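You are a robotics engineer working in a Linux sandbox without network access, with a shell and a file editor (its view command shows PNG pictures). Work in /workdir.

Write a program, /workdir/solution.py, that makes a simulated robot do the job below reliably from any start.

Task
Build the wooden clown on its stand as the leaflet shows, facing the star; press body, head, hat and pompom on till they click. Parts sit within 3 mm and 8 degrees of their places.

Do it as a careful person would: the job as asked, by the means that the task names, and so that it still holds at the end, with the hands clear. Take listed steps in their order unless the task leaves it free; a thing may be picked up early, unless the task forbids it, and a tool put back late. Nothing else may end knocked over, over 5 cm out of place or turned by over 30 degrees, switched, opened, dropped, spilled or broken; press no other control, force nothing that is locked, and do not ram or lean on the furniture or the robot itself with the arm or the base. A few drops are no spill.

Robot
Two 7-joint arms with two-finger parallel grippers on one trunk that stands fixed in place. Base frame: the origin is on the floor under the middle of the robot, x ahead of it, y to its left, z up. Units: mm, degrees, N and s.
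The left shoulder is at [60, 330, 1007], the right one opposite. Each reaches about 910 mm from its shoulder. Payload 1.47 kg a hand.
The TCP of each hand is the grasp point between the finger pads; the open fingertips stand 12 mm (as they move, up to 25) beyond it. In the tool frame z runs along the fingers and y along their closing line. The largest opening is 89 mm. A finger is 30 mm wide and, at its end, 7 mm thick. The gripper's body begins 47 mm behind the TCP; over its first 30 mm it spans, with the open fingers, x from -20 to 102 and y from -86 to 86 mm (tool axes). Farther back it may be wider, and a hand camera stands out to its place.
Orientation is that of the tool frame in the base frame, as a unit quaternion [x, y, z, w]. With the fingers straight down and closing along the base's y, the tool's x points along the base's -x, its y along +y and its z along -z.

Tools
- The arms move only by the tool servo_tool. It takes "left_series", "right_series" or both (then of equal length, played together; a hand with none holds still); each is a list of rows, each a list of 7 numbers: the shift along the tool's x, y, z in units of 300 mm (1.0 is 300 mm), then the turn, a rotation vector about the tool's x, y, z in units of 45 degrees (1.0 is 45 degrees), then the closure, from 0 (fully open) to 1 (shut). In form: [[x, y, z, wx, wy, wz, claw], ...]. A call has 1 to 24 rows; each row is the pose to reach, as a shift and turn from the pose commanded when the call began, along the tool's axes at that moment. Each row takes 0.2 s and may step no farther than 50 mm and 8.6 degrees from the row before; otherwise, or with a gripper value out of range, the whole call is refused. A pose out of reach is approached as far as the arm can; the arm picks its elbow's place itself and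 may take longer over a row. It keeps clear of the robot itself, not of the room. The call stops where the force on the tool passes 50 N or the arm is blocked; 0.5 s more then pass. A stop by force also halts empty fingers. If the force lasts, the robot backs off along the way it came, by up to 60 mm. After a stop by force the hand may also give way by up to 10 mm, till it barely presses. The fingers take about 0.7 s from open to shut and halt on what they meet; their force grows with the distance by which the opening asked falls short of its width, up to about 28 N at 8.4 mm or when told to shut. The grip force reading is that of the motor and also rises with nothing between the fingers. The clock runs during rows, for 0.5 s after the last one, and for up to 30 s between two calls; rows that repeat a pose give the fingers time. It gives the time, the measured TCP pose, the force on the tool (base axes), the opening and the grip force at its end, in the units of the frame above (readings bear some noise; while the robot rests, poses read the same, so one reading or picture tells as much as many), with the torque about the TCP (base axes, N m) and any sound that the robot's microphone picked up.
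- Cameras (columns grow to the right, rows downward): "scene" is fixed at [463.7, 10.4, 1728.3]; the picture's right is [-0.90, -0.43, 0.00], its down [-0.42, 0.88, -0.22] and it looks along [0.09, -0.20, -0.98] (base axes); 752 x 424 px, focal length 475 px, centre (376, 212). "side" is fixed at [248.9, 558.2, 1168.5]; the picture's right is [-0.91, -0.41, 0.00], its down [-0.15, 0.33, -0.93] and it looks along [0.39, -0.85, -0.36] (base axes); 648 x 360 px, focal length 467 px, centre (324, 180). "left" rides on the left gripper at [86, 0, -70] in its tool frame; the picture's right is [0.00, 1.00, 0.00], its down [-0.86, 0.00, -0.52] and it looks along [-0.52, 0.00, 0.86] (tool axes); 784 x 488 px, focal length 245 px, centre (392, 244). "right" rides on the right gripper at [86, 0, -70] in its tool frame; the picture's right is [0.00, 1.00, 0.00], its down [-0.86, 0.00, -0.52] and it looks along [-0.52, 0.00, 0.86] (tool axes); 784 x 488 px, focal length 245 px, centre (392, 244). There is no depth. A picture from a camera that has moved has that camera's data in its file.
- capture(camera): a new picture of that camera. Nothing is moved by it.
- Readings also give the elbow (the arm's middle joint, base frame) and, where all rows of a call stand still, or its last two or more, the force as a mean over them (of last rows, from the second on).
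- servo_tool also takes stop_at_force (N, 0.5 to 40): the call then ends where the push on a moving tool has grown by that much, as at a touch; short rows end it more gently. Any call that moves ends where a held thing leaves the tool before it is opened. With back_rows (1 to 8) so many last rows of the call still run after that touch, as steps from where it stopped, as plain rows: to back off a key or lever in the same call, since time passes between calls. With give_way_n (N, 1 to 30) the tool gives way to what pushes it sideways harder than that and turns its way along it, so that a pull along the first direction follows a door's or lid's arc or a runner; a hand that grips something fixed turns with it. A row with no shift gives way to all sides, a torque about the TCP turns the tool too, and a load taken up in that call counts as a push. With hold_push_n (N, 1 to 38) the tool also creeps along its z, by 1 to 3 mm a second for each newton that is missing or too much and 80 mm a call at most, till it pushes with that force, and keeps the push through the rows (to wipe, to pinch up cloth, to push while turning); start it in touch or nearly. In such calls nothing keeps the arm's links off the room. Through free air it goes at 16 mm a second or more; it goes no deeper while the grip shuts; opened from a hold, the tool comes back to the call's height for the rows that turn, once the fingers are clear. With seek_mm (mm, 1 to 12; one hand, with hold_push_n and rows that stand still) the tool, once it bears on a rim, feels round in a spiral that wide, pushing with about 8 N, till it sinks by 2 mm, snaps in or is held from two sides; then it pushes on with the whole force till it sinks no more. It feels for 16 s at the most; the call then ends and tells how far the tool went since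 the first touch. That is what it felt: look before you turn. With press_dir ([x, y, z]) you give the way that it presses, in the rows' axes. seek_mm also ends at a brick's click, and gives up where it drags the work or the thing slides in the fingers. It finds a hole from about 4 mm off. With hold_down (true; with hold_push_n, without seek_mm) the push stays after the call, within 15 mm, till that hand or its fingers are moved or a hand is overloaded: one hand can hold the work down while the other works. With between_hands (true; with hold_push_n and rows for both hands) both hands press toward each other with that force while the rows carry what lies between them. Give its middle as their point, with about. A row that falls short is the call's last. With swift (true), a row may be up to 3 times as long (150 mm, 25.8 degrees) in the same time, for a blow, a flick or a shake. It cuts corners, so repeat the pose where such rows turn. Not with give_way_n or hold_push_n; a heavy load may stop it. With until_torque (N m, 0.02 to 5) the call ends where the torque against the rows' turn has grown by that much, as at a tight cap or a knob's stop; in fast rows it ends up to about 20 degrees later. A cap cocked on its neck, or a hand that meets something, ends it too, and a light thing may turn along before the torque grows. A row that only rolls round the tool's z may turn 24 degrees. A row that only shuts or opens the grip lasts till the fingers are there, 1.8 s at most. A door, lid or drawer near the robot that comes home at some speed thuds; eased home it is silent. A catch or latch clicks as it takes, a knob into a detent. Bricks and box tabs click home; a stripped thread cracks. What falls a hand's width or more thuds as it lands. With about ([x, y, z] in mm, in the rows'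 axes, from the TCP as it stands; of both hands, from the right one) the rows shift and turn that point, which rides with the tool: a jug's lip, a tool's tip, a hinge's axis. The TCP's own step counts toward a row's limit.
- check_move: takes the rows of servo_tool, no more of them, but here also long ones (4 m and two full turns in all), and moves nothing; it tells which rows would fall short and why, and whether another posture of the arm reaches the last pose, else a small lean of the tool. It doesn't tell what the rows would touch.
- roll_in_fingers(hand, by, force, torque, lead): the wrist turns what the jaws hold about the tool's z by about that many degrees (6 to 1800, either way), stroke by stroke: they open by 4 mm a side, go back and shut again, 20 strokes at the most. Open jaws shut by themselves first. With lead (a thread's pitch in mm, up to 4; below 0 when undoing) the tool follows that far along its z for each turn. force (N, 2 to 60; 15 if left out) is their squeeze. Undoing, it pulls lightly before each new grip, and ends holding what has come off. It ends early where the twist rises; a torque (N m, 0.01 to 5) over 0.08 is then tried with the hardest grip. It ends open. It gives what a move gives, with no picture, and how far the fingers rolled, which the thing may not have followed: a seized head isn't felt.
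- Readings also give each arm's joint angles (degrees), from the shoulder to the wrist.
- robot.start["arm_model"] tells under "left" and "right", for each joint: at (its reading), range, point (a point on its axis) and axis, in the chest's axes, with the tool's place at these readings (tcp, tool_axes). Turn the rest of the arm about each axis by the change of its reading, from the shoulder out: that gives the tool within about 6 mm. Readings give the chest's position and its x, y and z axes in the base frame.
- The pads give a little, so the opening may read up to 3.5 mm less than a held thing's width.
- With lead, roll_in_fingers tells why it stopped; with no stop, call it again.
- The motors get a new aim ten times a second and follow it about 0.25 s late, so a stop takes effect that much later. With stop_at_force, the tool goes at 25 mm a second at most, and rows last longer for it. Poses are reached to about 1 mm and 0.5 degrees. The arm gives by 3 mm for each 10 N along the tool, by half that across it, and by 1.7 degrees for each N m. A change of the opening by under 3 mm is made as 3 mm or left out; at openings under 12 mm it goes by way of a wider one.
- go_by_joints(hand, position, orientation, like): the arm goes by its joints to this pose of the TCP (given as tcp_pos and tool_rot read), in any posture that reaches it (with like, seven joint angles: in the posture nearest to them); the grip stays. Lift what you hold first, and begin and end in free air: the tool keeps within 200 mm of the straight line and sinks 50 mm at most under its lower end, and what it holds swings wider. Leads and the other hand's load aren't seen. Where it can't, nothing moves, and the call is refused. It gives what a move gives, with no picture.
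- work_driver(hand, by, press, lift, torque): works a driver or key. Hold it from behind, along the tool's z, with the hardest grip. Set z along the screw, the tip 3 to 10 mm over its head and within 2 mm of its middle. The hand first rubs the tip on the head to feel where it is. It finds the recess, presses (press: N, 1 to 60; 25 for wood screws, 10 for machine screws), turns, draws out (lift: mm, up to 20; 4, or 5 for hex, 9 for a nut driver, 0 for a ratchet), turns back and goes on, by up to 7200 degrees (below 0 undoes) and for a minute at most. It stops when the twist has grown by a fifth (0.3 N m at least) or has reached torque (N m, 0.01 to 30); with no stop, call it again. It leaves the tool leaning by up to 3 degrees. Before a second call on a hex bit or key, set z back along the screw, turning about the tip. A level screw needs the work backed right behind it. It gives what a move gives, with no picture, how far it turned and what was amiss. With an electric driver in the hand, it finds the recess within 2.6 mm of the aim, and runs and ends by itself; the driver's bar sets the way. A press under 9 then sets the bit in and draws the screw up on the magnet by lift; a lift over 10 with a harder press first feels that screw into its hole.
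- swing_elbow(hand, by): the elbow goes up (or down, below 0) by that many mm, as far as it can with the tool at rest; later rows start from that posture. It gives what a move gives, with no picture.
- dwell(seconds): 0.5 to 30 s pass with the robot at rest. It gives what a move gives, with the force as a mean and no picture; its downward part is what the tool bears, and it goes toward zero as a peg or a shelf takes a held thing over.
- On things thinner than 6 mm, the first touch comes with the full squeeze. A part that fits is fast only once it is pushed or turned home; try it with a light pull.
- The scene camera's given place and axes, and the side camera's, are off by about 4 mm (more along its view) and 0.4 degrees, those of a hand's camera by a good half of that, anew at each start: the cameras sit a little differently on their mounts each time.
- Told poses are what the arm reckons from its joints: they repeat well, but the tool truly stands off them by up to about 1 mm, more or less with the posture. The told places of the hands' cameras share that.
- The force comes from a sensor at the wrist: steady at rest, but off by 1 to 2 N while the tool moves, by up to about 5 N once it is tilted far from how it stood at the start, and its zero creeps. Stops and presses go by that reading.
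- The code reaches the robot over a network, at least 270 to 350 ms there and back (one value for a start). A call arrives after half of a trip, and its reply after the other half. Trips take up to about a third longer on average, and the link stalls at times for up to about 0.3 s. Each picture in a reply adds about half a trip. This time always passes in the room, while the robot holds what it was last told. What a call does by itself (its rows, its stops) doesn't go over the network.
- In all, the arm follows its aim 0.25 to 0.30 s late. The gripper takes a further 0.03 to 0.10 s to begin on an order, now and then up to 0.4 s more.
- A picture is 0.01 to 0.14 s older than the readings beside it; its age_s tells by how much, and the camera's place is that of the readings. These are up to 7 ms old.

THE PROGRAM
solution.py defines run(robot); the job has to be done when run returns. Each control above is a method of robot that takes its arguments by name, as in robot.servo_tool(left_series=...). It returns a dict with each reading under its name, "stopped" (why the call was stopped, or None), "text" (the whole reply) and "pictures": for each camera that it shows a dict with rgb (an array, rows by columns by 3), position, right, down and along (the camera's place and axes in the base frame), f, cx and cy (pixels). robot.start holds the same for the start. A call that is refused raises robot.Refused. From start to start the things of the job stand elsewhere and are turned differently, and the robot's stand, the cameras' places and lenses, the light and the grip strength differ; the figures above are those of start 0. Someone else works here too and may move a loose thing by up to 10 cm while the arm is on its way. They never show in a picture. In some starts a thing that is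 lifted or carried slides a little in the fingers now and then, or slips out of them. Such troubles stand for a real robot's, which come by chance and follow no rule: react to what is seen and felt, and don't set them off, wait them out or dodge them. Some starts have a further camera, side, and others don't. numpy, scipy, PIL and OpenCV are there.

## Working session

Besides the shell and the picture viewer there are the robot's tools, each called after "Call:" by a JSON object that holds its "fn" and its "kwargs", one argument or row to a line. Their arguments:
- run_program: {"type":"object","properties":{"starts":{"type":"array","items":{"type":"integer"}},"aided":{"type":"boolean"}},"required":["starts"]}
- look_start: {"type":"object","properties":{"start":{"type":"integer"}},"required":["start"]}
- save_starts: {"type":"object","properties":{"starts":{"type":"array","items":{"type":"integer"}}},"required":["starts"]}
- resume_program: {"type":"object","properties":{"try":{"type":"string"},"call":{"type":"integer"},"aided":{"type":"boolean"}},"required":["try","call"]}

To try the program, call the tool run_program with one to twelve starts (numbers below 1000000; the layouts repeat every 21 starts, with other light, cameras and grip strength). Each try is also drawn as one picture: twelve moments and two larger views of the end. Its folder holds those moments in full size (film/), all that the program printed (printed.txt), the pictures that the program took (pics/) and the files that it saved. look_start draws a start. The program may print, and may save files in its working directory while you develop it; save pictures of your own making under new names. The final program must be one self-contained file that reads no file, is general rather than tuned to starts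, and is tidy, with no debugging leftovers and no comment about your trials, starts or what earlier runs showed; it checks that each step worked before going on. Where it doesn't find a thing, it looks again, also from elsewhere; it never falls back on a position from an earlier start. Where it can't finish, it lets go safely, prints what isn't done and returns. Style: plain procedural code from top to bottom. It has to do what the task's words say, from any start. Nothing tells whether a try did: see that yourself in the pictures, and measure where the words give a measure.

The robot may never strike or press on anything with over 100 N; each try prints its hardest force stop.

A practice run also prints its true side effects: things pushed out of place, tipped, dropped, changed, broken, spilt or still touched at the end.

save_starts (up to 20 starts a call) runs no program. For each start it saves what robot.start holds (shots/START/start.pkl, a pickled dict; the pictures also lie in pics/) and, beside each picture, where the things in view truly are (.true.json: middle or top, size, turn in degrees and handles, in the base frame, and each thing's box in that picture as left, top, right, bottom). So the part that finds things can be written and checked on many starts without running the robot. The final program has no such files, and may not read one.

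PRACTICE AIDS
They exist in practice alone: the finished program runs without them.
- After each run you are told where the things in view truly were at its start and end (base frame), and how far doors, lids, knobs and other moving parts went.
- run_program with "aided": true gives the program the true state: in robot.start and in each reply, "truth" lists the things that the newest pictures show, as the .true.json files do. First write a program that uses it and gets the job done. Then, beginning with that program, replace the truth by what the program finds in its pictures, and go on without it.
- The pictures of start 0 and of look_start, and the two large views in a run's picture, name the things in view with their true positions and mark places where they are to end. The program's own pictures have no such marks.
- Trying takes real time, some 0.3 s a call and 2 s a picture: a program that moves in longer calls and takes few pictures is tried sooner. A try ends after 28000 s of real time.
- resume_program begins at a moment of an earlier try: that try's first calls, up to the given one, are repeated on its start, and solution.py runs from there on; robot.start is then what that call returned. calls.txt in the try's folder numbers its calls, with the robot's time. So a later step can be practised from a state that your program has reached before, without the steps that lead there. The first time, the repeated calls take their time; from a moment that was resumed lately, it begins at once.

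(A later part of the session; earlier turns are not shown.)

View /tmp/sc0.png

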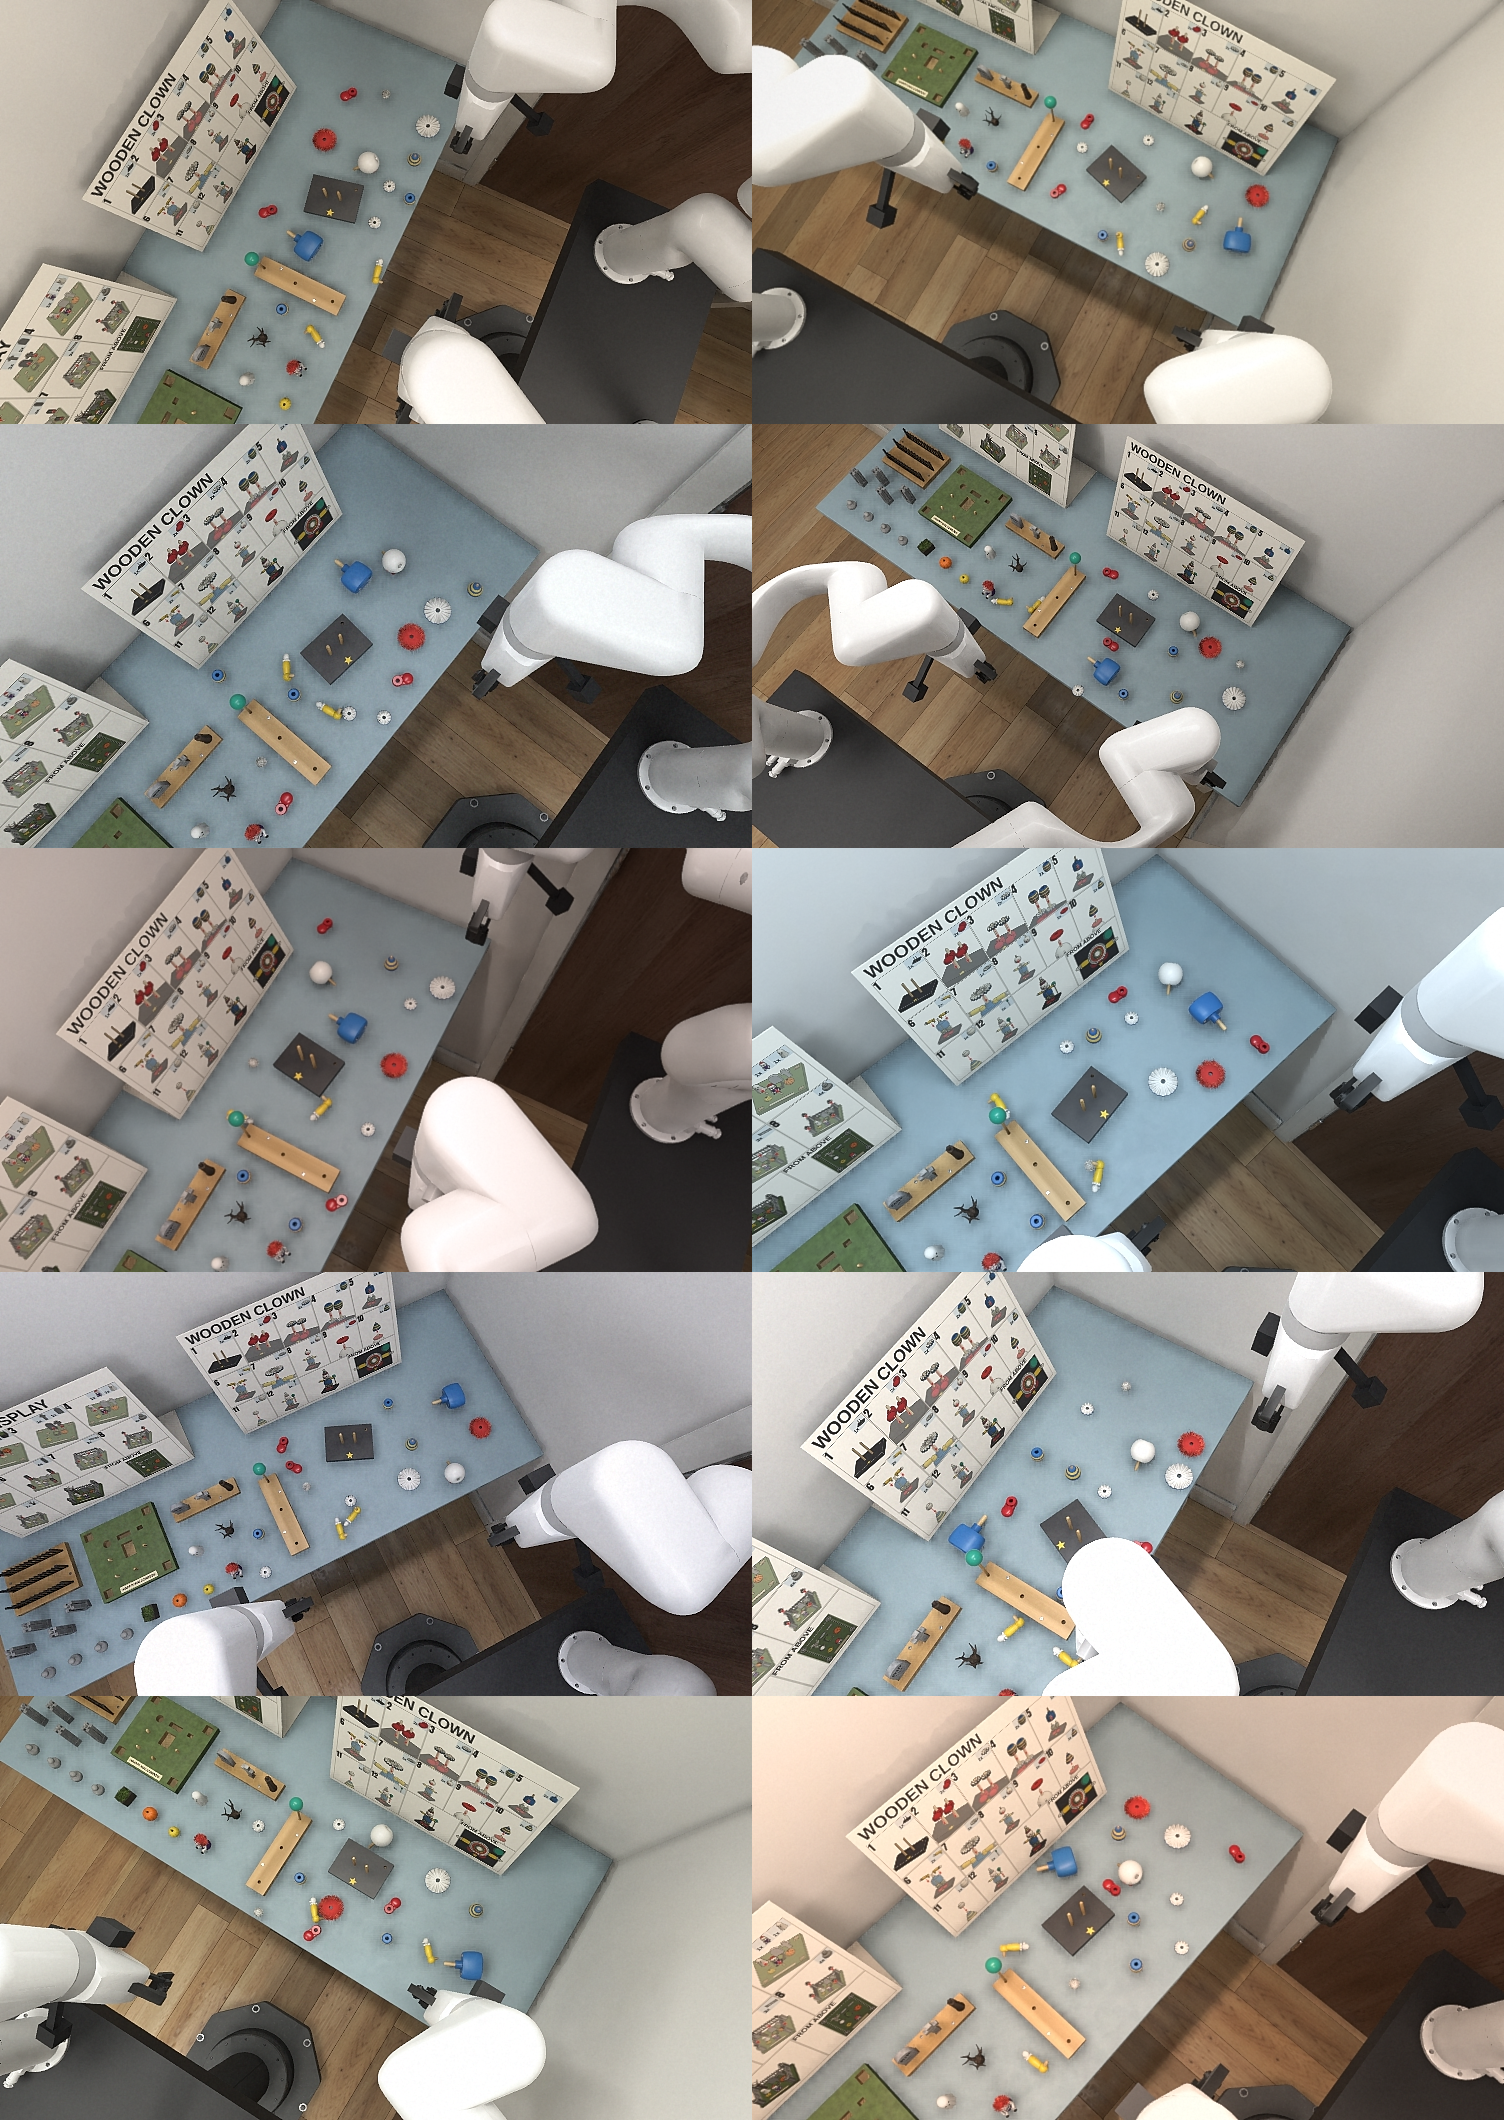

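View /tmp/sc1.png

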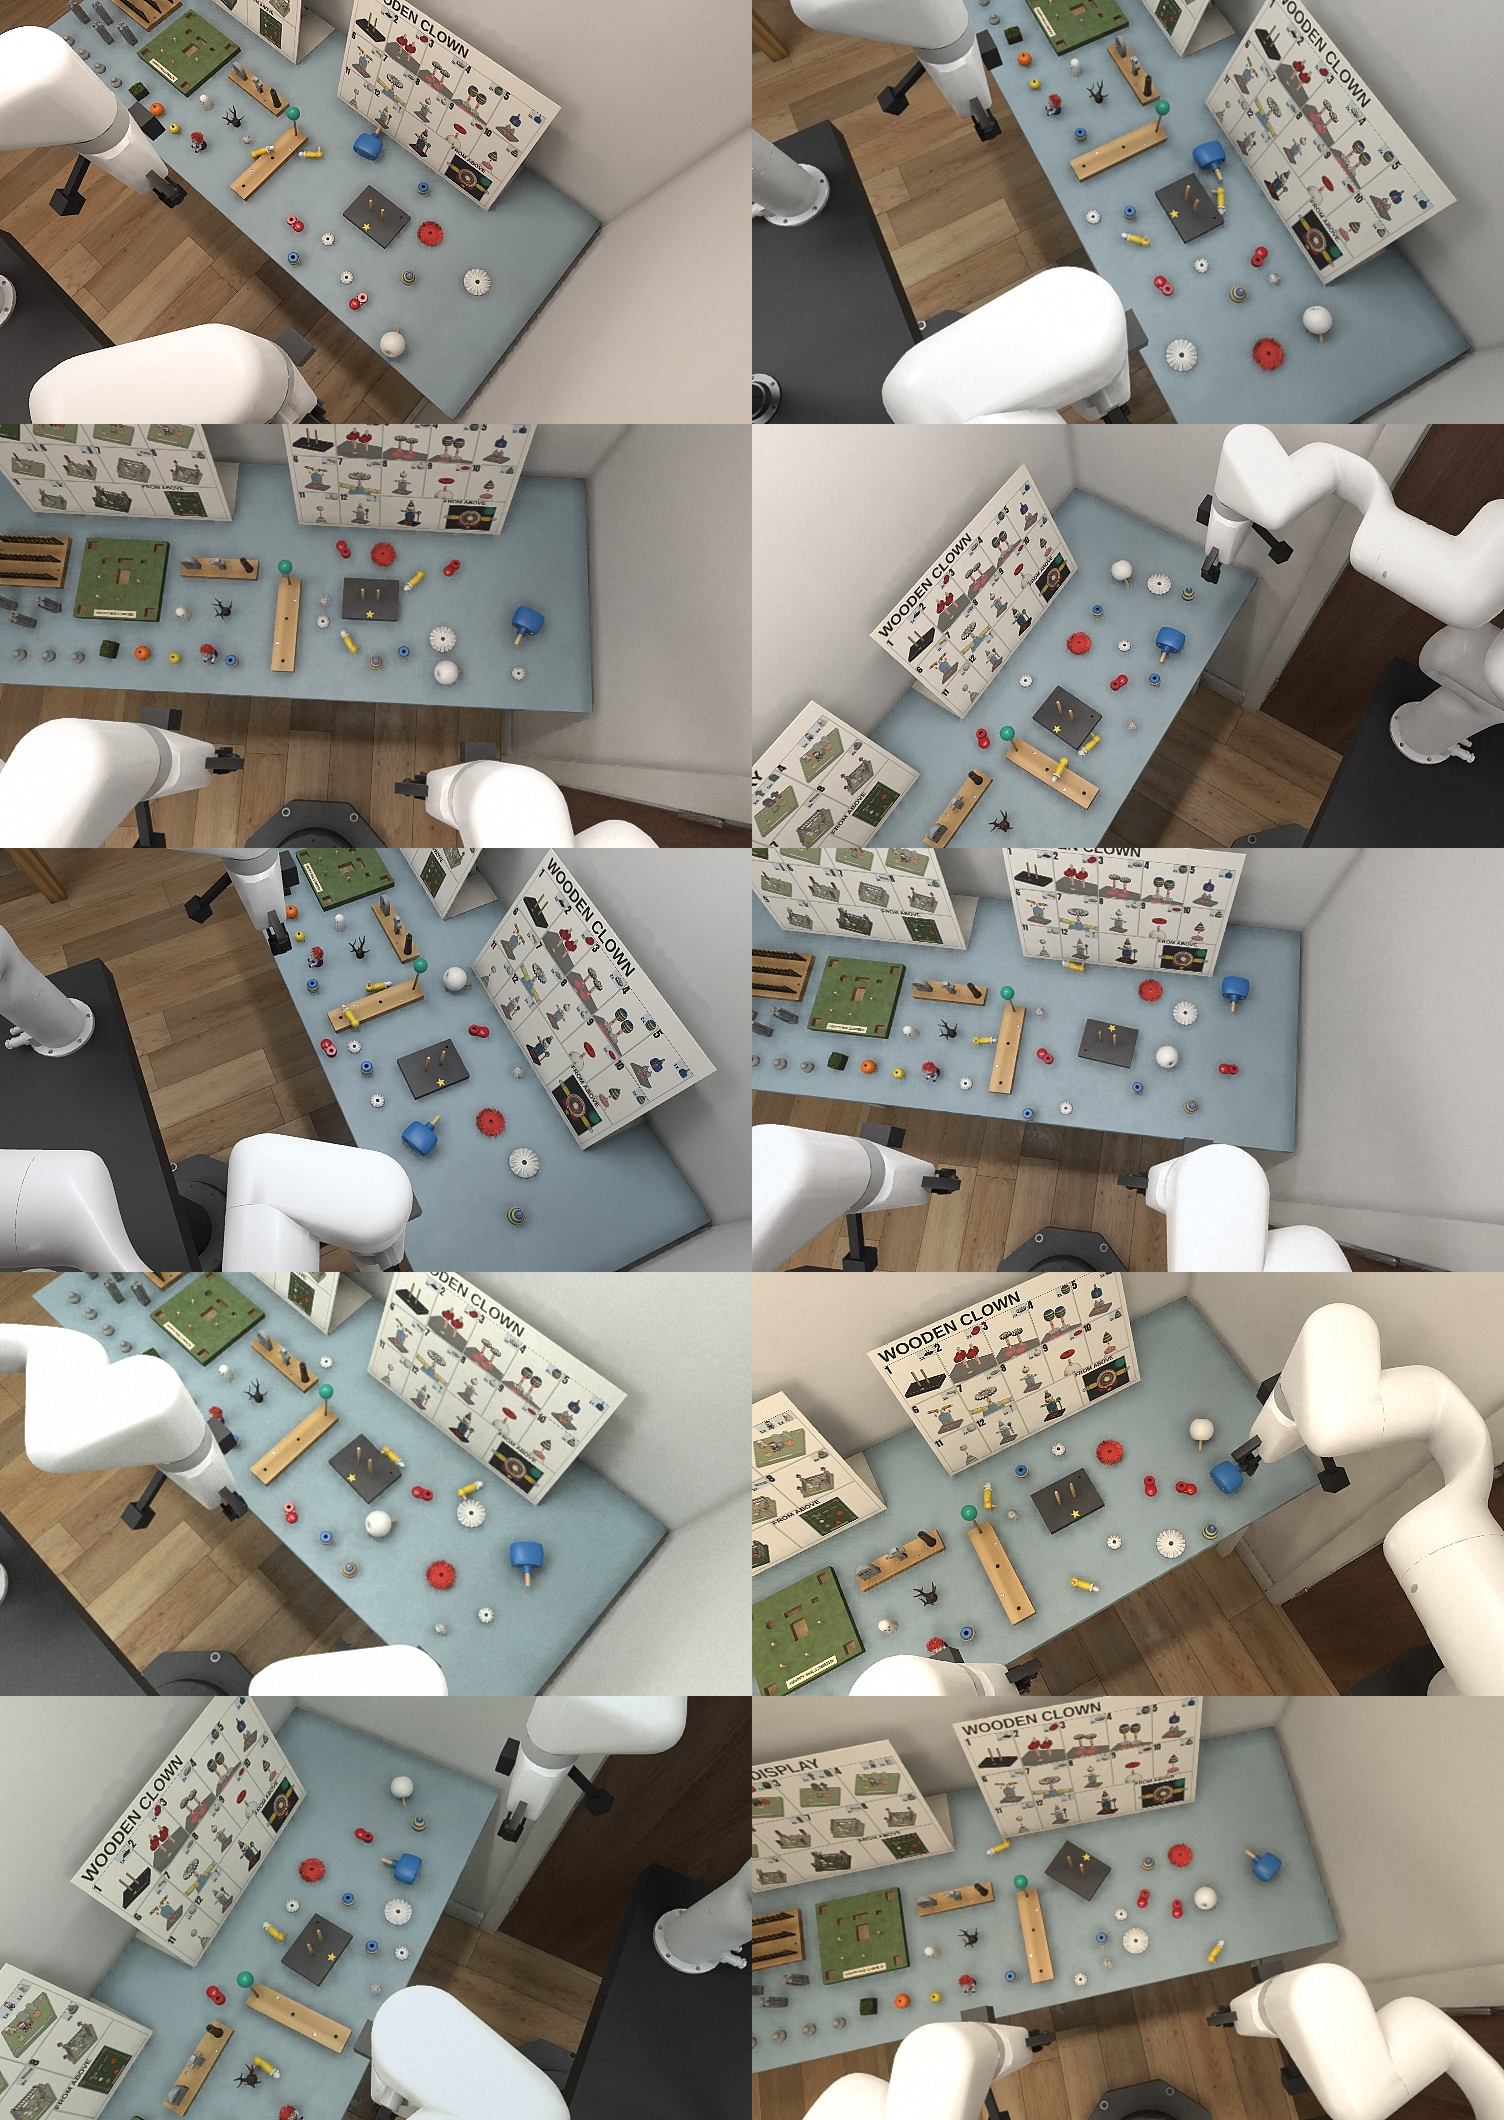

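```bash
cd /workdir; python3 - <<'E'
import json,pickle
for s in range(20):
    d={}
    for c in ['scene','left','right','side']:
        try: t=json.load(open(f'shots/{s}/pics/000_{c}.true.json'))
        except: continue
        for th in t['things']:
            d[(th['name'],tuple(th['centre']))]=th
    st=pickle.load(open(f'shots/{s}/start.pkl','rb'))
    g=lambda n:[ (v['centre'][:2],v['yaw'],v['tilt']) for k,v in d.items() if k[0]==n]
    print(s,len(d),'stand',g('doll stand')[0][:2],'bal',g('wooden balloon')[0][0],'arm',[a[2] for a in g('clown arm')],'L',st['left_tcp_pos'],'R',st['right_tcp_pos'],st['chest position'],st['pictures']['left']['f'],st['pictures']['right']['f'], st['pictures']['left']['rgb'].shape, st['pictures']['scene']['rgb'].shape)
E
```

```text
0 16 stand ([660.0, -175.0], -168.0) bal [725.0, 17.0] arm [64, 67] L [390.6, 29.6, 1081.2] R [463.1, -341.6, 1000.4] [-0.0, -0.1, 1007.0] 245.2 245.2 (488, 784, 3) (424, 752, 3)
1 16 stand ([677.0, -168.0], -107.0) bal [725.0, 17.0] arm [162, 126] L [462.8, 10.2, 1065.6] R [416.7, -486.8, 1061.7] [-0.0, -0.0, 1007.0] 245.2 245.2 (488, 784, 3) (424, 752, 3)
2 16 stand ([680.0, -122.0], -96.0) bal [725.0, 67.0] arm [126, 126] L [373.7, 116.7, 1070.3] R [442.0, -227.4, 1016.4] [-0.2, -0.1, 1007.0] 245.2 245.2 (488, 784, 3) (424, 752, 3)
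3 16 stand ([700.0, -95.0], -90.0) bal [725.0, 67.0] arm [67, 90] L [390.7, 29.2, 1052.6] R [463.0, -369.8, 1033.5] [0.1, 0.1, 1006.9] 245.2 245.2 (488, 784, 3) (424, 752, 3)
4 16 stand ([698.0, -105.0], 173.0) bal [725.0, 67.0] arm [126, 126] L [388.4, 48.1, 1054.0] R [490.8, -373.9, 1020.6] [-0.0, -0.1, 1007.0] 245.2 245.2 (488, 784, 3) (424, 752, 3)
5 16 stand ([669.0, -18.0], -80.0) bal [725.0, 117.0] arm [127, 67] L [440.2, 143.4, 1065.0] R [395.3, -240.2, 1072.1] [0.0, -0.1, 1007.0] 245.2 245.2 (488, 784, 3) (424, 752, 3)
6 16 stand ([726.0, -87.0], -112.0) bal [725.0, 117.0] arm [136, 162] L [431.0, 167.1, 1070.4] R [393.3, -244.3, 1081.8] [-0.1, 0.0, 1007.0] 245.2 245.2 (488, 784, 3) (424, 752, 3)
7 16 stand ([631.0, -70.0], 158.0) bal [725.0, 67.0] arm [67, 126] L [458.7, 61.3, 1014.2] R [427.6, -311.7, 1057.5] [0.1, -0.0, 1006.8] 245.2 245.2 (488, 784, 3) (424, 752, 3)
8 16 stand ([700.0, -45.0], -90.0) bal [725.0, 117.0] arm [67, 67] L [376.4, 108.2, 1068.6] R [547.2, -315.4, 1009.1] [-0.0, 0.0, 1007.0] 245.2 245.2 (488, 784, 3) (424, 752, 3)
9 16 stand ([706.0, -52.0], -92.0) bal [725.0, 117.0] arm [67, 126] L [373.1, 117.1, 1067.2] R [386.0, -255.5, 1058.9] [-0.0, -0.1, 1006.7] 245.2 245.2 (488, 784, 3) (424, 752, 3)
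10 16 stand ([698.0, -131.0], -89.0) bal [725.0, 117.0] arm [126, 15] L [454.9, 85.7, 1049.4] R [382.4, -260.6, 1095.9] [0.1, -0.1, 1007.1] 245.2 245.2 (488, 784, 3) (424, 752, 3)
11 16 stand ([700.0, -45.0], -90.0) bal [725.0, 117.0] arm [90, 162] L [433.7, 160.7, 1007.1] R [419.7, -254.1, 1082.2] [0.1, 0.0, 1007.2] 245.2 245.2 (488, 784, 3) (424, 752, 3)
12 16 stand ([700.0, -145.0], -90.0) bal [725.0, 17.0] arm [67, 67] L [386.8, 63.7, 1094.1] R [368.2, -279.8, 1084.2] [0.0, -0.0, 1007.0] 245.2 245.2 (488, 784, 3) (424, 752, 3)
13 16 stand ([678.0, 11.0], 176.0) bal [725.0, 117.0] arm [90, 7] L [505.1, 591.6, 1016.7] R [541.5, -326.4, 998.5] [-0.0, 0.1, 1006.9] 245.2 245.2 (488, 784, 3) (424, 752, 3)
14 16 stand ([683.0, -47.0], -1.0) bal [725.0, 117.0] arm [0, 162] L [493.7, 198.7, 995.1] R [447.3, -290.8, 998.2] [0.0, 0.1, 1007.0] 245.2 245.2 (488, 784, 3) (424, 752, 3)
15 16 stand ([677.0, -88.0], 83.0) bal [725.0, 117.0] arm [162, 90] L [372.4, 120.3, 1076.6] R [399.7, -234.0, 1059.6] [0.1, 0.1, 1007.0] 245.2 245.2 (488, 784, 3) (424, 752, 3)
16 16 stand ([697.0, -9.0], -94.0) bal [725.0, 117.0] arm [136, 98] L [459.9, 48.3, 999.8] R [430.1, -316.6, 1013.0] [0.0, -0.0, 1006.8] 245.2 245.2 (488, 784, 3) (424, 752, 3)
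17 16 stand ([700.0, -45.0], -90.0) bal [725.0, 117.0] arm [67, 162] L [426.7, 179.5, 1011.8] R [530.0, -322.9, 995.0] [0.1, 0.1, 1006.9] 245.2 245.2 (488, 784, 3) (424, 752, 3)
18 16 stand ([672.0, -6.0], -96.0) bal [725.0, 117.0] arm [67, 67] L [439.8, 144.2, 1027.9] R [443.1, -285.7, 989.6] [0.0, -0.1, 1007.3] 245.2 245.2 (488, 784, 3) (424, 752, 3)
19 16 stand ([756.0, 7.0], 45.0) bal [725.0, 117.0] arm [136, 67] L [435.9, 156.2, 1021.2] R [409.5, -214.2, 1026.3] [0.1, -0.0, 1007.1] 245.2 245.2 (488, 784, 3) (424, 752, 3)
```

```bash
cd /workdir; cat > geo.py <<'E'
import numpy as np, json, pickle
from PIL import Image
def loadcam(p):
    c=json.load(open(p.replace('.png','.json')))
    for k in ('position','right','down','along'): c[k]=np.array(c[k],float)
    c['rgb']=np.array(Image.open(p).convert('RGB'))
    return c
def ray(c,u,v):
    d=np.array(c['along'])+np.array(c['right'])*(u-c['cx'])/c['f']+np.array(c['down'])*(v-c['cy'])/c['f']
    return d/np.linalg.norm(d)
def onz(c,u,v,z):
    d=ray(c,u,v); p=np.array(c['position']); return p+d*(z-p[2])/d[2]
def tri(obs):
    A=np.zeros((3,3));b=np.zeros(3)
    for c,u,v in obs:
        d=ray(c,u,v);M=np.eye(3)-np.outer(d,d);A+=M;b+=M@np.array(c['position'])
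    return np.linalg.solve(A,b)
def proj(c,P):
    q=np.array(P,float)-np.array(c['position'])
    z=q@np.array(c['along'])
    return np.stack([c['cx']+c['f']*(q@np.array(c['right']))/z,c['cy']+c['f']*(q@np.array(c['down']))/z],-1)
E
python3 - <<'E'
from geo import *
s=loadcam('shots/0/pics/000_scene.png');d=loadcam('shots/0/pics/000_side.png');l=loadcam('shots/0/pics/000_left.png')
print(onz(s,197,251,740),onz(s,297,89,740))
print(tri([(s,82,203),(d,58,90)]))
print(onz(l,57,213,740),onz(l,746,214,740),onz(s,462,65,740))
for k in (3,8,12,19):
    l=loadcam(f'shots/{k}/pics/000_left.png')
    Image.fromarray(l['rgb']).save(f'/tmp/l{k}.png')
W=Image.new('RGB',(1568,976))
for i,k in enumerate((3,8,12,19)): W.paste(Image.open(f'/tmp/l{k}.png'),((i%2)*784,(i//2)*488))
W.save('/tmp/a.png')
E
```

```text
[861.94792765  46.68235345 740.        ] [ 844.36619392 -371.07420245  740.        ]
[ 942.92445615   51.14158438 1030.74437005]
[ 487.69467082 -580.95730853  740.        ] [488.34792222 674.50212441 740.        ] [ 530.746907   -587.31347235  740.        ]
```

View /tmp/a.png

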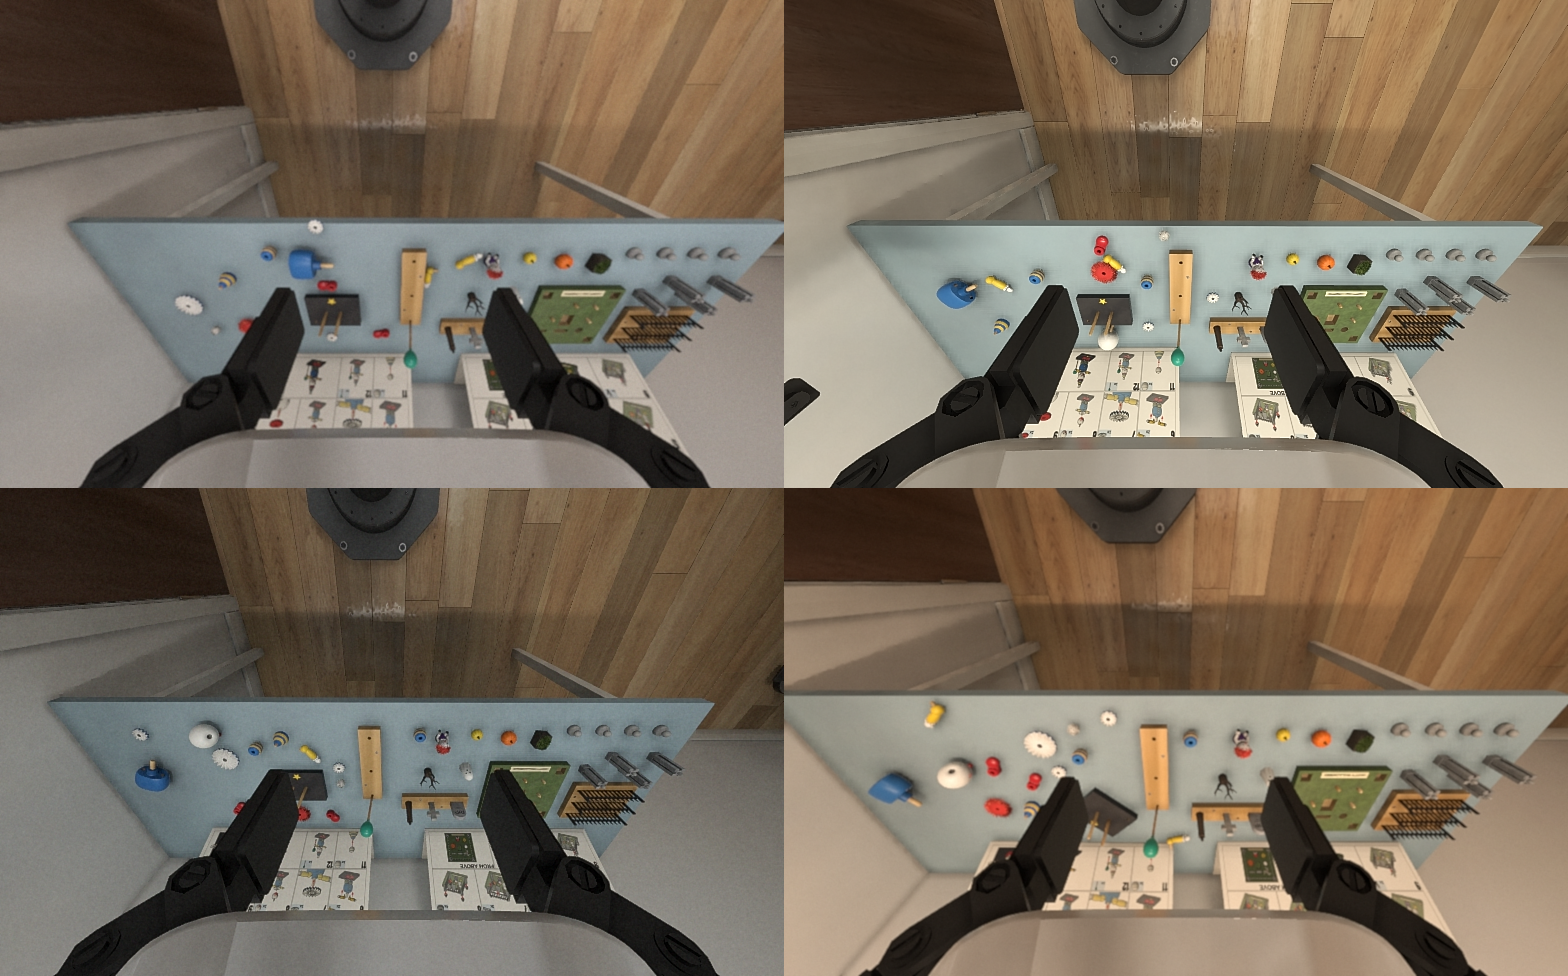

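```bash
cd /workdir; cat > lib0.py <<'E'
import numpy as np, pickle, json
from scipy.spatial.transform import Rotation as Rot
from PIL import Image
S={}
def setup(robot):
    S['robot']=robot; S['last']=robot.start; S['n']=0
    S['grip']={'left':0.0,'right':0.0}
    S['cmd']={h:pose(h) for h in('left','right')}
def pose(h):
    r=S['last']; return np.array(r[h+'_tcp_pos'],float), Rot.from_quat(r[h+'_tool_rot']).as_matrix()
def down(yaw=0,tilt=0):
    R0=np.diag([-1.,1,-1])
    return Rot.from_euler('z',yaw,degrees=True).as_matrix()@Rot.from_euler('y',-tilt,degrees=True).as_matrix()@R0
def move(h,p,R=None,grip=None,step=45,ang=8,hold=0,verbose=True,**kw):
    p=np.array(p,float)
    p0,R0=S['cmd'][h]
    if R is None: R=R0
    if grip is not None: S['grip'][h]=grip
    rv=Rot.from_matrix(R0.T@R).as_rotvec()
    n=int(max(1,np.ceil(np.linalg.norm(p-p0)/step),np.ceil(np.degrees(np.linalg.norm(rv))/ang)))
    way=[(p0+(p-p0)*i/n,R0@Rot.from_rotvec(rv*i/n).as_matrix()) for i in range(1,n+1)]+[(p,R)]*hold
    while way:
        part,way=way[:24],way[24:]
        pc,Rc=S['cmd'][h]
        rows=[[*map(float,Rc.T@(q-pc)/300),*map(float,np.degrees(Rot.from_matrix(Rc.T@Q).as_rotvec())/45),float(S['grip'][h])] for q,Q in part]
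        r=S['robot'].servo_tool(**{h+'_series':rows},**kw); S['last']=r
        S['cmd'][h]=part[-1]
        pm,Rm=pose(h)
        e=np.linalg.norm(pm-part[-1][0]); ea=np.degrees(Rot.from_matrix(Rm.T@part[-1][1]).magnitude())
        if verbose: print(h,'t',r['time'],'at',pm,'err',np.round(pm-part[-1][0],1),round(ea,2),'F',r[h+'_force'],'w',r[h+'_width'],r[h+'_grasp_force'],'q',r[h+'_joint angles'],r['stopped'],list(r['pictures']))
        if r['stopped'] or e>8 or ea>4:
            print(r['text'])
            S['cmd'][h]=(pm,Rm); break
    return r
def snap(cam,name=None):
    r=S['robot'].capture(camera=cam)
    c=r['pictures'][cam]
    if name:
        Image.fromarray(c['rgb']).save(name+'.png')
        d={k:(np.array(v).tolist()) for k,v in c.items() if k!='rgb'}
        if 'truth' in r: d['truth']=r['truth']
        for h in('left','right'):
            for k in ('_tcp_pos','_tool_rot','_width'):
                d[h+k]=S['last'][h+k]
        json.dump(d,open(name+'.json','w'))
    return c
E
cat > e1.py <<'E'
def run(robot):
    setup(robot)
    print(robot.start.keys())
    print(json.dumps(robot.start.get('truth'))[:1500])
    move('left',[400,300,1080],down())
    move('right',[600,-200,1000],down(0,30))
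    snap('right','a0')
    R=down(0,72)
    n=np.array([-0.95,0,0.31]); up=np.array([0.31,0,0.95])
    k=0
    for s in (300,215,150):
        for y in ((-310,-170,-40) if s!=215 else (-40,-170,-310)):
            p=np.array([855,y,740])+up*s+n*42
            move('right',p,R)
            snap('right',f'leaf{k}');k+=1
    r=move('right',[650,-200,1000],R)
    print(r['text'])
    r=robot.capture(camera='scene');print(r['text'],r.keys())
E
cat lib0.py e1.py > solution.py
```

```text
(no output)
```

Call:
{"fn": "run_program", "kwargs": {
  "starts": [0],
  "aided": true
}}

```text
start 0: the program ran to its end; ended at 34 s after 23 calls; force stops 0; side effects: none; picture: runs/002_start0/film.png
truly, at the start (base frame, mm): doll stand middle [660.0, -175.0, 777.0], turned -168.0 degrees; clown shoe middle [775.0, -90.0, 747.0], turned 135.0 degrees; ankle frill middle [559.0, -165.0, 744.0], turned 176.0 degrees; striped leg bead middle [650.0, 77.0, 752.0], turned -154.0 degrees; clown arm middle [504.0, -75.0, 745.0], turned -81.0 degrees; clown shoe middle [739.0, -407.0, 747.0], turned 143.0 degrees; ankle frill middle [565.0, -252.0, 744.0], turned 79.0 degrees; striped leg bead middle [513.0, -242.0, 752.0], turned -79.0 degrees; clown arm middle [568.0, 100.0, 745.0], turned 151.0 degrees; neck ruff middle [546.0, -413.0, 744.0], turned -92.0 degrees; yarn hair ring middle [740.0, -287.0, 744.0], turned -79.0 degrees; wooden balloon middle [725.0, 17.0, 801.0], turned -90.0 degrees; clown body middle [677.0, -62.0, 759.0], turned 81.0 degrees; clown head middle [631.0, -269.0, 756.0], turned 119.0 degrees; clown hat middle [541.0, -330.0, 756.0], turned 13.0 degrees; pompom middle [663.0, -442.0, 748.0], turned -4.0 degrees
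truly, at the end (base frame, mm): doll stand middle [660.0, -175.0, 777.0], turned -168.0 degrees; clown shoe middle [775.0, -90.0, 747.0], turned 135.0 degrees; ankle frill middle [559.0, -165.0, 744.0], turned 176.0 degrees; striped leg bead middle [650.0, 77.0, 752.0], turned -154.0 degrees; clown arm middle [504.0, -75.0, 745.0], turned -81.0 degrees; clown shoe middle [739.0, -407.0, 747.0], turned 143.0 degrees; ankle frill middle [565.0, -252.0, 744.0], turned 79.0 degrees; striped leg bead middle [513.0, -242.0, 752.0], turned -79.0 degrees; clown arm middle [568.0, 100.0, 745.0], turned 151.0 degrees; neck ruff middle [546.0, -413.0, 744.0], turned -92.0 degrees; yarn hair ring middle [740.0, -287.0, 744.0], turned -79.0 degrees; wooden balloon middle [725.0, 17.0, 801.0], turned -90.0 degrees; clown body middle [677.0, -62.0, 759.0], turned 81.0 degrees; clown head middle [631.0, -269.0, 756.0], turned 119.0 degrees; clown hat middle [541.0, -330.0, 756.0], turned 13.0 degrees; pompom middle [663.0, -442.0, 748.0], turned -4.0 degrees
 -167.5] None []
right t 5.0 at [ 599.6 -199.4  999.5] err [-0.4  0.6 -0.5] 0.31 F [0.0, 0.1, 0.5] w 88.7 0.0 q [72.9, -3.8, -57.2, 124.7, -21.9, 30.1, -148.6] None []
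right t 8.2 at [ 908.3 -310.1 1038.2] err [ 0.2 -0.1  0.2] 0.14 F [0.0, -0.5, 0.8] w 88.7 0.0 q [4.6, 50.0, -7.5, 71.5, -8.6, -13.4, -166.3] None []
right t 11.4 at [ 908.3 -171.1 1037.6] err [ 0.2 -1.1 -0.4] 0.02 F [-0.1, 0.2, 0.4] w 88.7 0.0 q [28.1, 57.1, -32.8, 64.4, -5.4, -6.9, -146.3] None []
right t 13.8 at [ 907.6  -40.4 1037.2] err [-0.5 -0.4 -0.8] 0.02 F [-0.3, 0.0, 0.5] w 88.7 0.1 q [33.8, 71.5, -43.5, 37.5, -2.7, 11.7, -133.8] None []
right t 16.6 at [881.7 -39.7 957.9] err [-0.   0.3  0.6] 0.21 F [-0.1, -0.2, 0.7] w 88.7 0.0 q [45.1, 72.6, -53.9, 59.0, -3.5, -2.4, -122.4] None []
right t 19.6 at [ 881.3 -168.9  958. ] err [-0.5  1.1  0.7] 0.21 F [0.0, 0.0, 0.6] w 88.7 0.0 q [37.7, 63.4, -48.2, 75.7, -12.5, -18.6, -125.2] None []
right t 22.2 at [ 882.1 -309.4  957.8] err [0.4 0.6 0.5] 0.16 F [-0.1, -0.1, 0.5] w 88.7 0.1 q [18.7, 57.4, -35.7, 78.9, -23.4, -28.1, -131.4] None []
right t 24.9 at [ 861.7 -309.9  895.7] err [0.1 0.1 0.2] 0.02 F [0.1, -0.1, 0.7] w 88.7 0.1 q [23.4, 63.9, -40.7, 84.3, -14.3, -36.2, -133.2] None []
right t 28.1 at [ 861.1 -171.   895.6] err [-0.5 -1.   0.1] 0.12 F [-0.2, 0.1, 0.7] w 88.7 0.0 q [41.0, 68.9, -48.1, 81.5, 1.4, -25.6, -134.1] None []
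right t 30.5 at [861.1 -40.6 895.2] err [-0.5 -0.6 -0.3] 0.12 F [-0.4, 0.0, 1.0] w 88.7 0.1 q [51.3, 79.7, -59.0, 66.4, 11.9, -8.8, -128.0] None []
right t 33.5 at [ 649.4 -199.7  999.9] err [-0.6  0.3 -0.1] 0.26 F [0.4, 0.2, 0.7] w 88.7 0.1 q [80.2, 33.3, -69.5, 138.9, 3.5, -39.4, -148.9] None []
time: 33.5
left_tcp_pos: [400.0, 299.1, 1079.9]
left_tool_rot: [0.0, 1.0, 0.0, -0.001]
left_force: [0.1, 0.2, 0.3]
left_moment: [-0.04, 0.02, -0.01]
left_width: 88.7
left_grasp_force: 0.0
left_joint angles: [25.5, -27.8, -15.5, 123.5, -7.2, 83.5, -167.4]
left_elbow: [-17.0, 382.0, 1289.9]
right_tcp_pos: [649.4, -199.7, 999.9]
right_tool_rot: [-0.001, 0.809, 0.002, 0.588]
right_force: [0.4, 0.2, 0.7]
right_moment: [-0.02, 0.1, -0.06]
right_width: 88.7
right_grasp_force: 0.1
right_joint angles: [80.2, 33.3, -69.5, 138.9, 3.5, -39.4, -148.9]
right_elbow: [138.0, -164.9, 1242.1]
right joints allow a turn about the tool's z of: [360.0, -140.0]
chest position: [-0.0, -0.1, 1007.0]
chest axes: [[1.0, -0.0001, 0.0], [0.0001, 1.0, -0.0001], [0.0, 0.0001, 1.0]]
taken dict_keys(['stopped', 'text', 'taken', 'truth', 'pictures'])
```

```bash
cd /workdir; ls runs/002_start0 runs/002_start0/*/; cat runs/002_start0/calls.txt | head -30; python3 - <<'E'
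from PIL import Image
W=Image.new('RGB',(784*2,488*3))
for i,k in enumerate((2,1,3,4,8,7)):
    W.paste(Image.open(f'runs/002_start0/leaf{k}.png').rotate(180),((i%2)*784,(i//2)*488))
W.save('/tmp/a.png')
E
```

```text
runs/002_start0:
a0.json
a0.png
calls.txt
film
film.png
leaf0.json
leaf0.png
leaf1.json
leaf1.png
leaf2.json
leaf2.png
leaf3.json
leaf3.png
leaf4.json
leaf4.png
leaf5.json
leaf5.png
leaf6.json
leaf6.png
leaf7.json
leaf7.png
leaf8.json
leaf8.png
pics
printed.txt
solution.py

runs/002_start0/film/:
00_0s.png
01_5s.png
02_5s.png
03_11s.png
04_17s.png
05_22s.png
06_22s.png
07_28s.png
08_33s.png
09_34s.png
10_34s.png
11_34s.png

runs/002_start0/pics/:
000_left.json
000_left.png
000_right.json
000_right.png
000_scene.json
000_scene.png
000_side.json
000_side.png
003_right.json
003_right.png
006_right.json
006_right.png
009_right.json
009_right.png
011_right.json
011_right.png
014_right.json
014_right.png
016_right.json
016_right.png
019_right.json
019_right.png
021_right.json
021_right.png
024_right.json
024_right.png
026_right.json
026_right.png
029_scene.json
029_scene.png
1 3.0 s servo_tool
2 5.0 s servo_tool
3 5.3 s capture
4 8.2 s servo_tool
5 8.6 s capture
6 11.4 s servo_tool
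7 11.8 s capture
8 13.8 s servo_tool
9 14.1 s capture
10 16.6 s servo_tool
11 16.9 s capture
12 19.6 s servo_tool
13 19.9 s capture
14 22.2 s servo_tool
15 22.5 s capture
16 24.9 s servo_tool
17 25.3 s capture
18 28.1 s servo_tool
19 28.5 s capture
20 30.5 s servo_tool
21 30.8 s capture
22 33.5 s servo_tool
23 33.8 s capture
```

View /tmp/a.png

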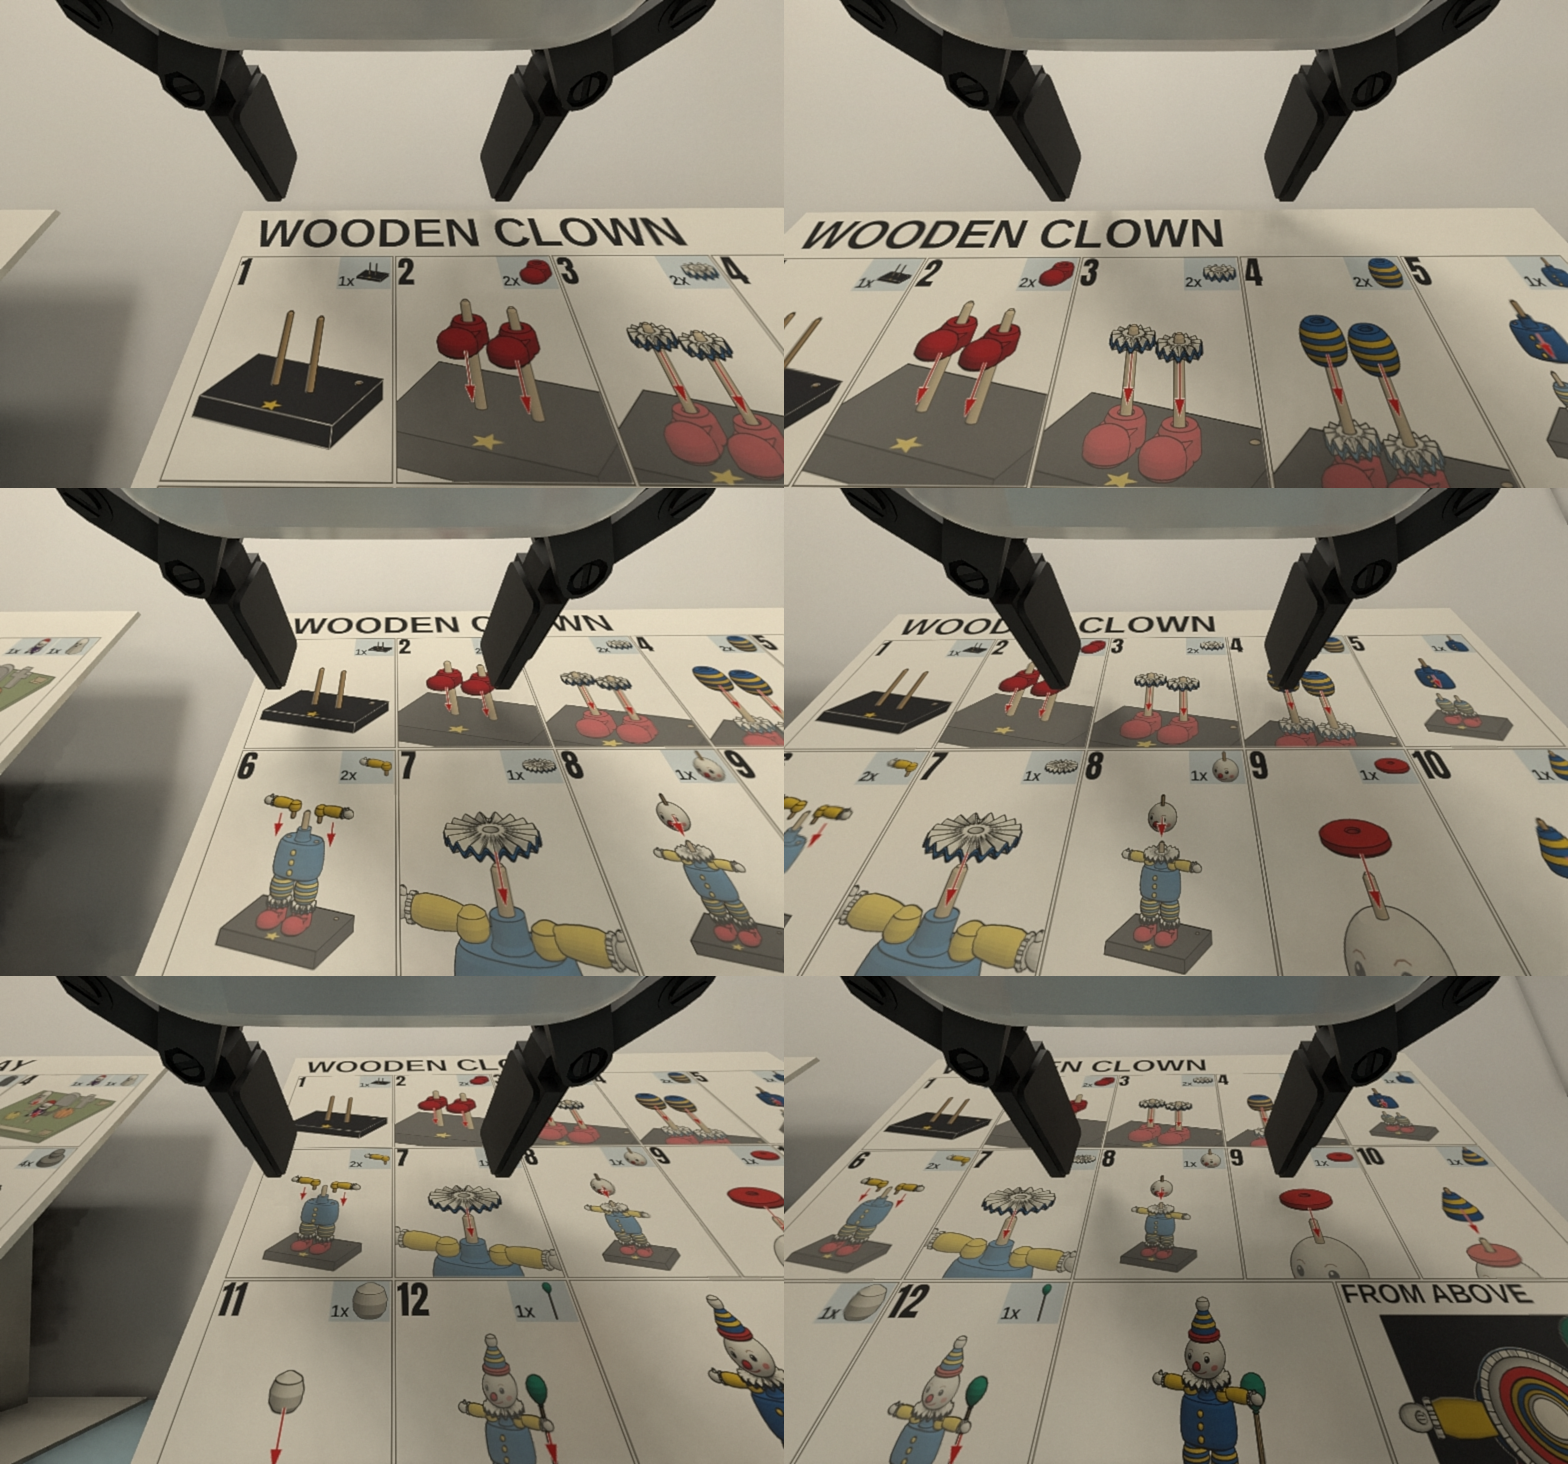

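View /workdir/runs/002_start0/film.png

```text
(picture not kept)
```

```bash
cd /workdir; cat > e2.py <<'E'
def run(robot):
    setup(robot)
    T=robot.start['truth']
    T=T if isinstance(T,list) else T['things']
    print(T[0])
    move('left',[400,300,1080],down())
    move('right',[600,-200,1000],down(0,30))
    R=down(0,55)
    n=np.array([-0.95,0,0.31]); up=np.array([0.31,0,0.95])
    k=0
    for s,y in ((125,-310),(125,-215),(125,-120),(125,-40),(270,-310),(190,10),(190,-320)):
        p=np.array([855,y,740])+up*s+n*30
        if s>200: R=down(0,72)
        move('right',p,R,verbose=False)
        snap('right',f'leaf{k}');k+=1
    move('right',[650,-200,950],down())
    for i,t in enumerate(T):
        c=np.array(t['centre'])
        if t['name'] in('wooden balloon',): continue
        nm=t['name'].split()[-1]+str(i)
        top=t['foot_top_z'][1] if 'head' not in nm else 785
        move('right',[c[0]+30,c[1],900],down(),verbose=False)
        z=max(top+15,800)
        if nm.startswith('stand'): z=830
        if abs(c[1]-17)<110: z=max(z,830)
        if abs(c[1]+175)<110 and abs(c[0]-660)<130: z=max(z,835)
        move('right',[c[0]+30,c[1],z],down())
        snap('right',nm)
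        move('right',[c[0]+30,c[1],900],down(),verbose=False)
E
cat lib0.py e2.py > solution.py
```

```text
(no output)
```

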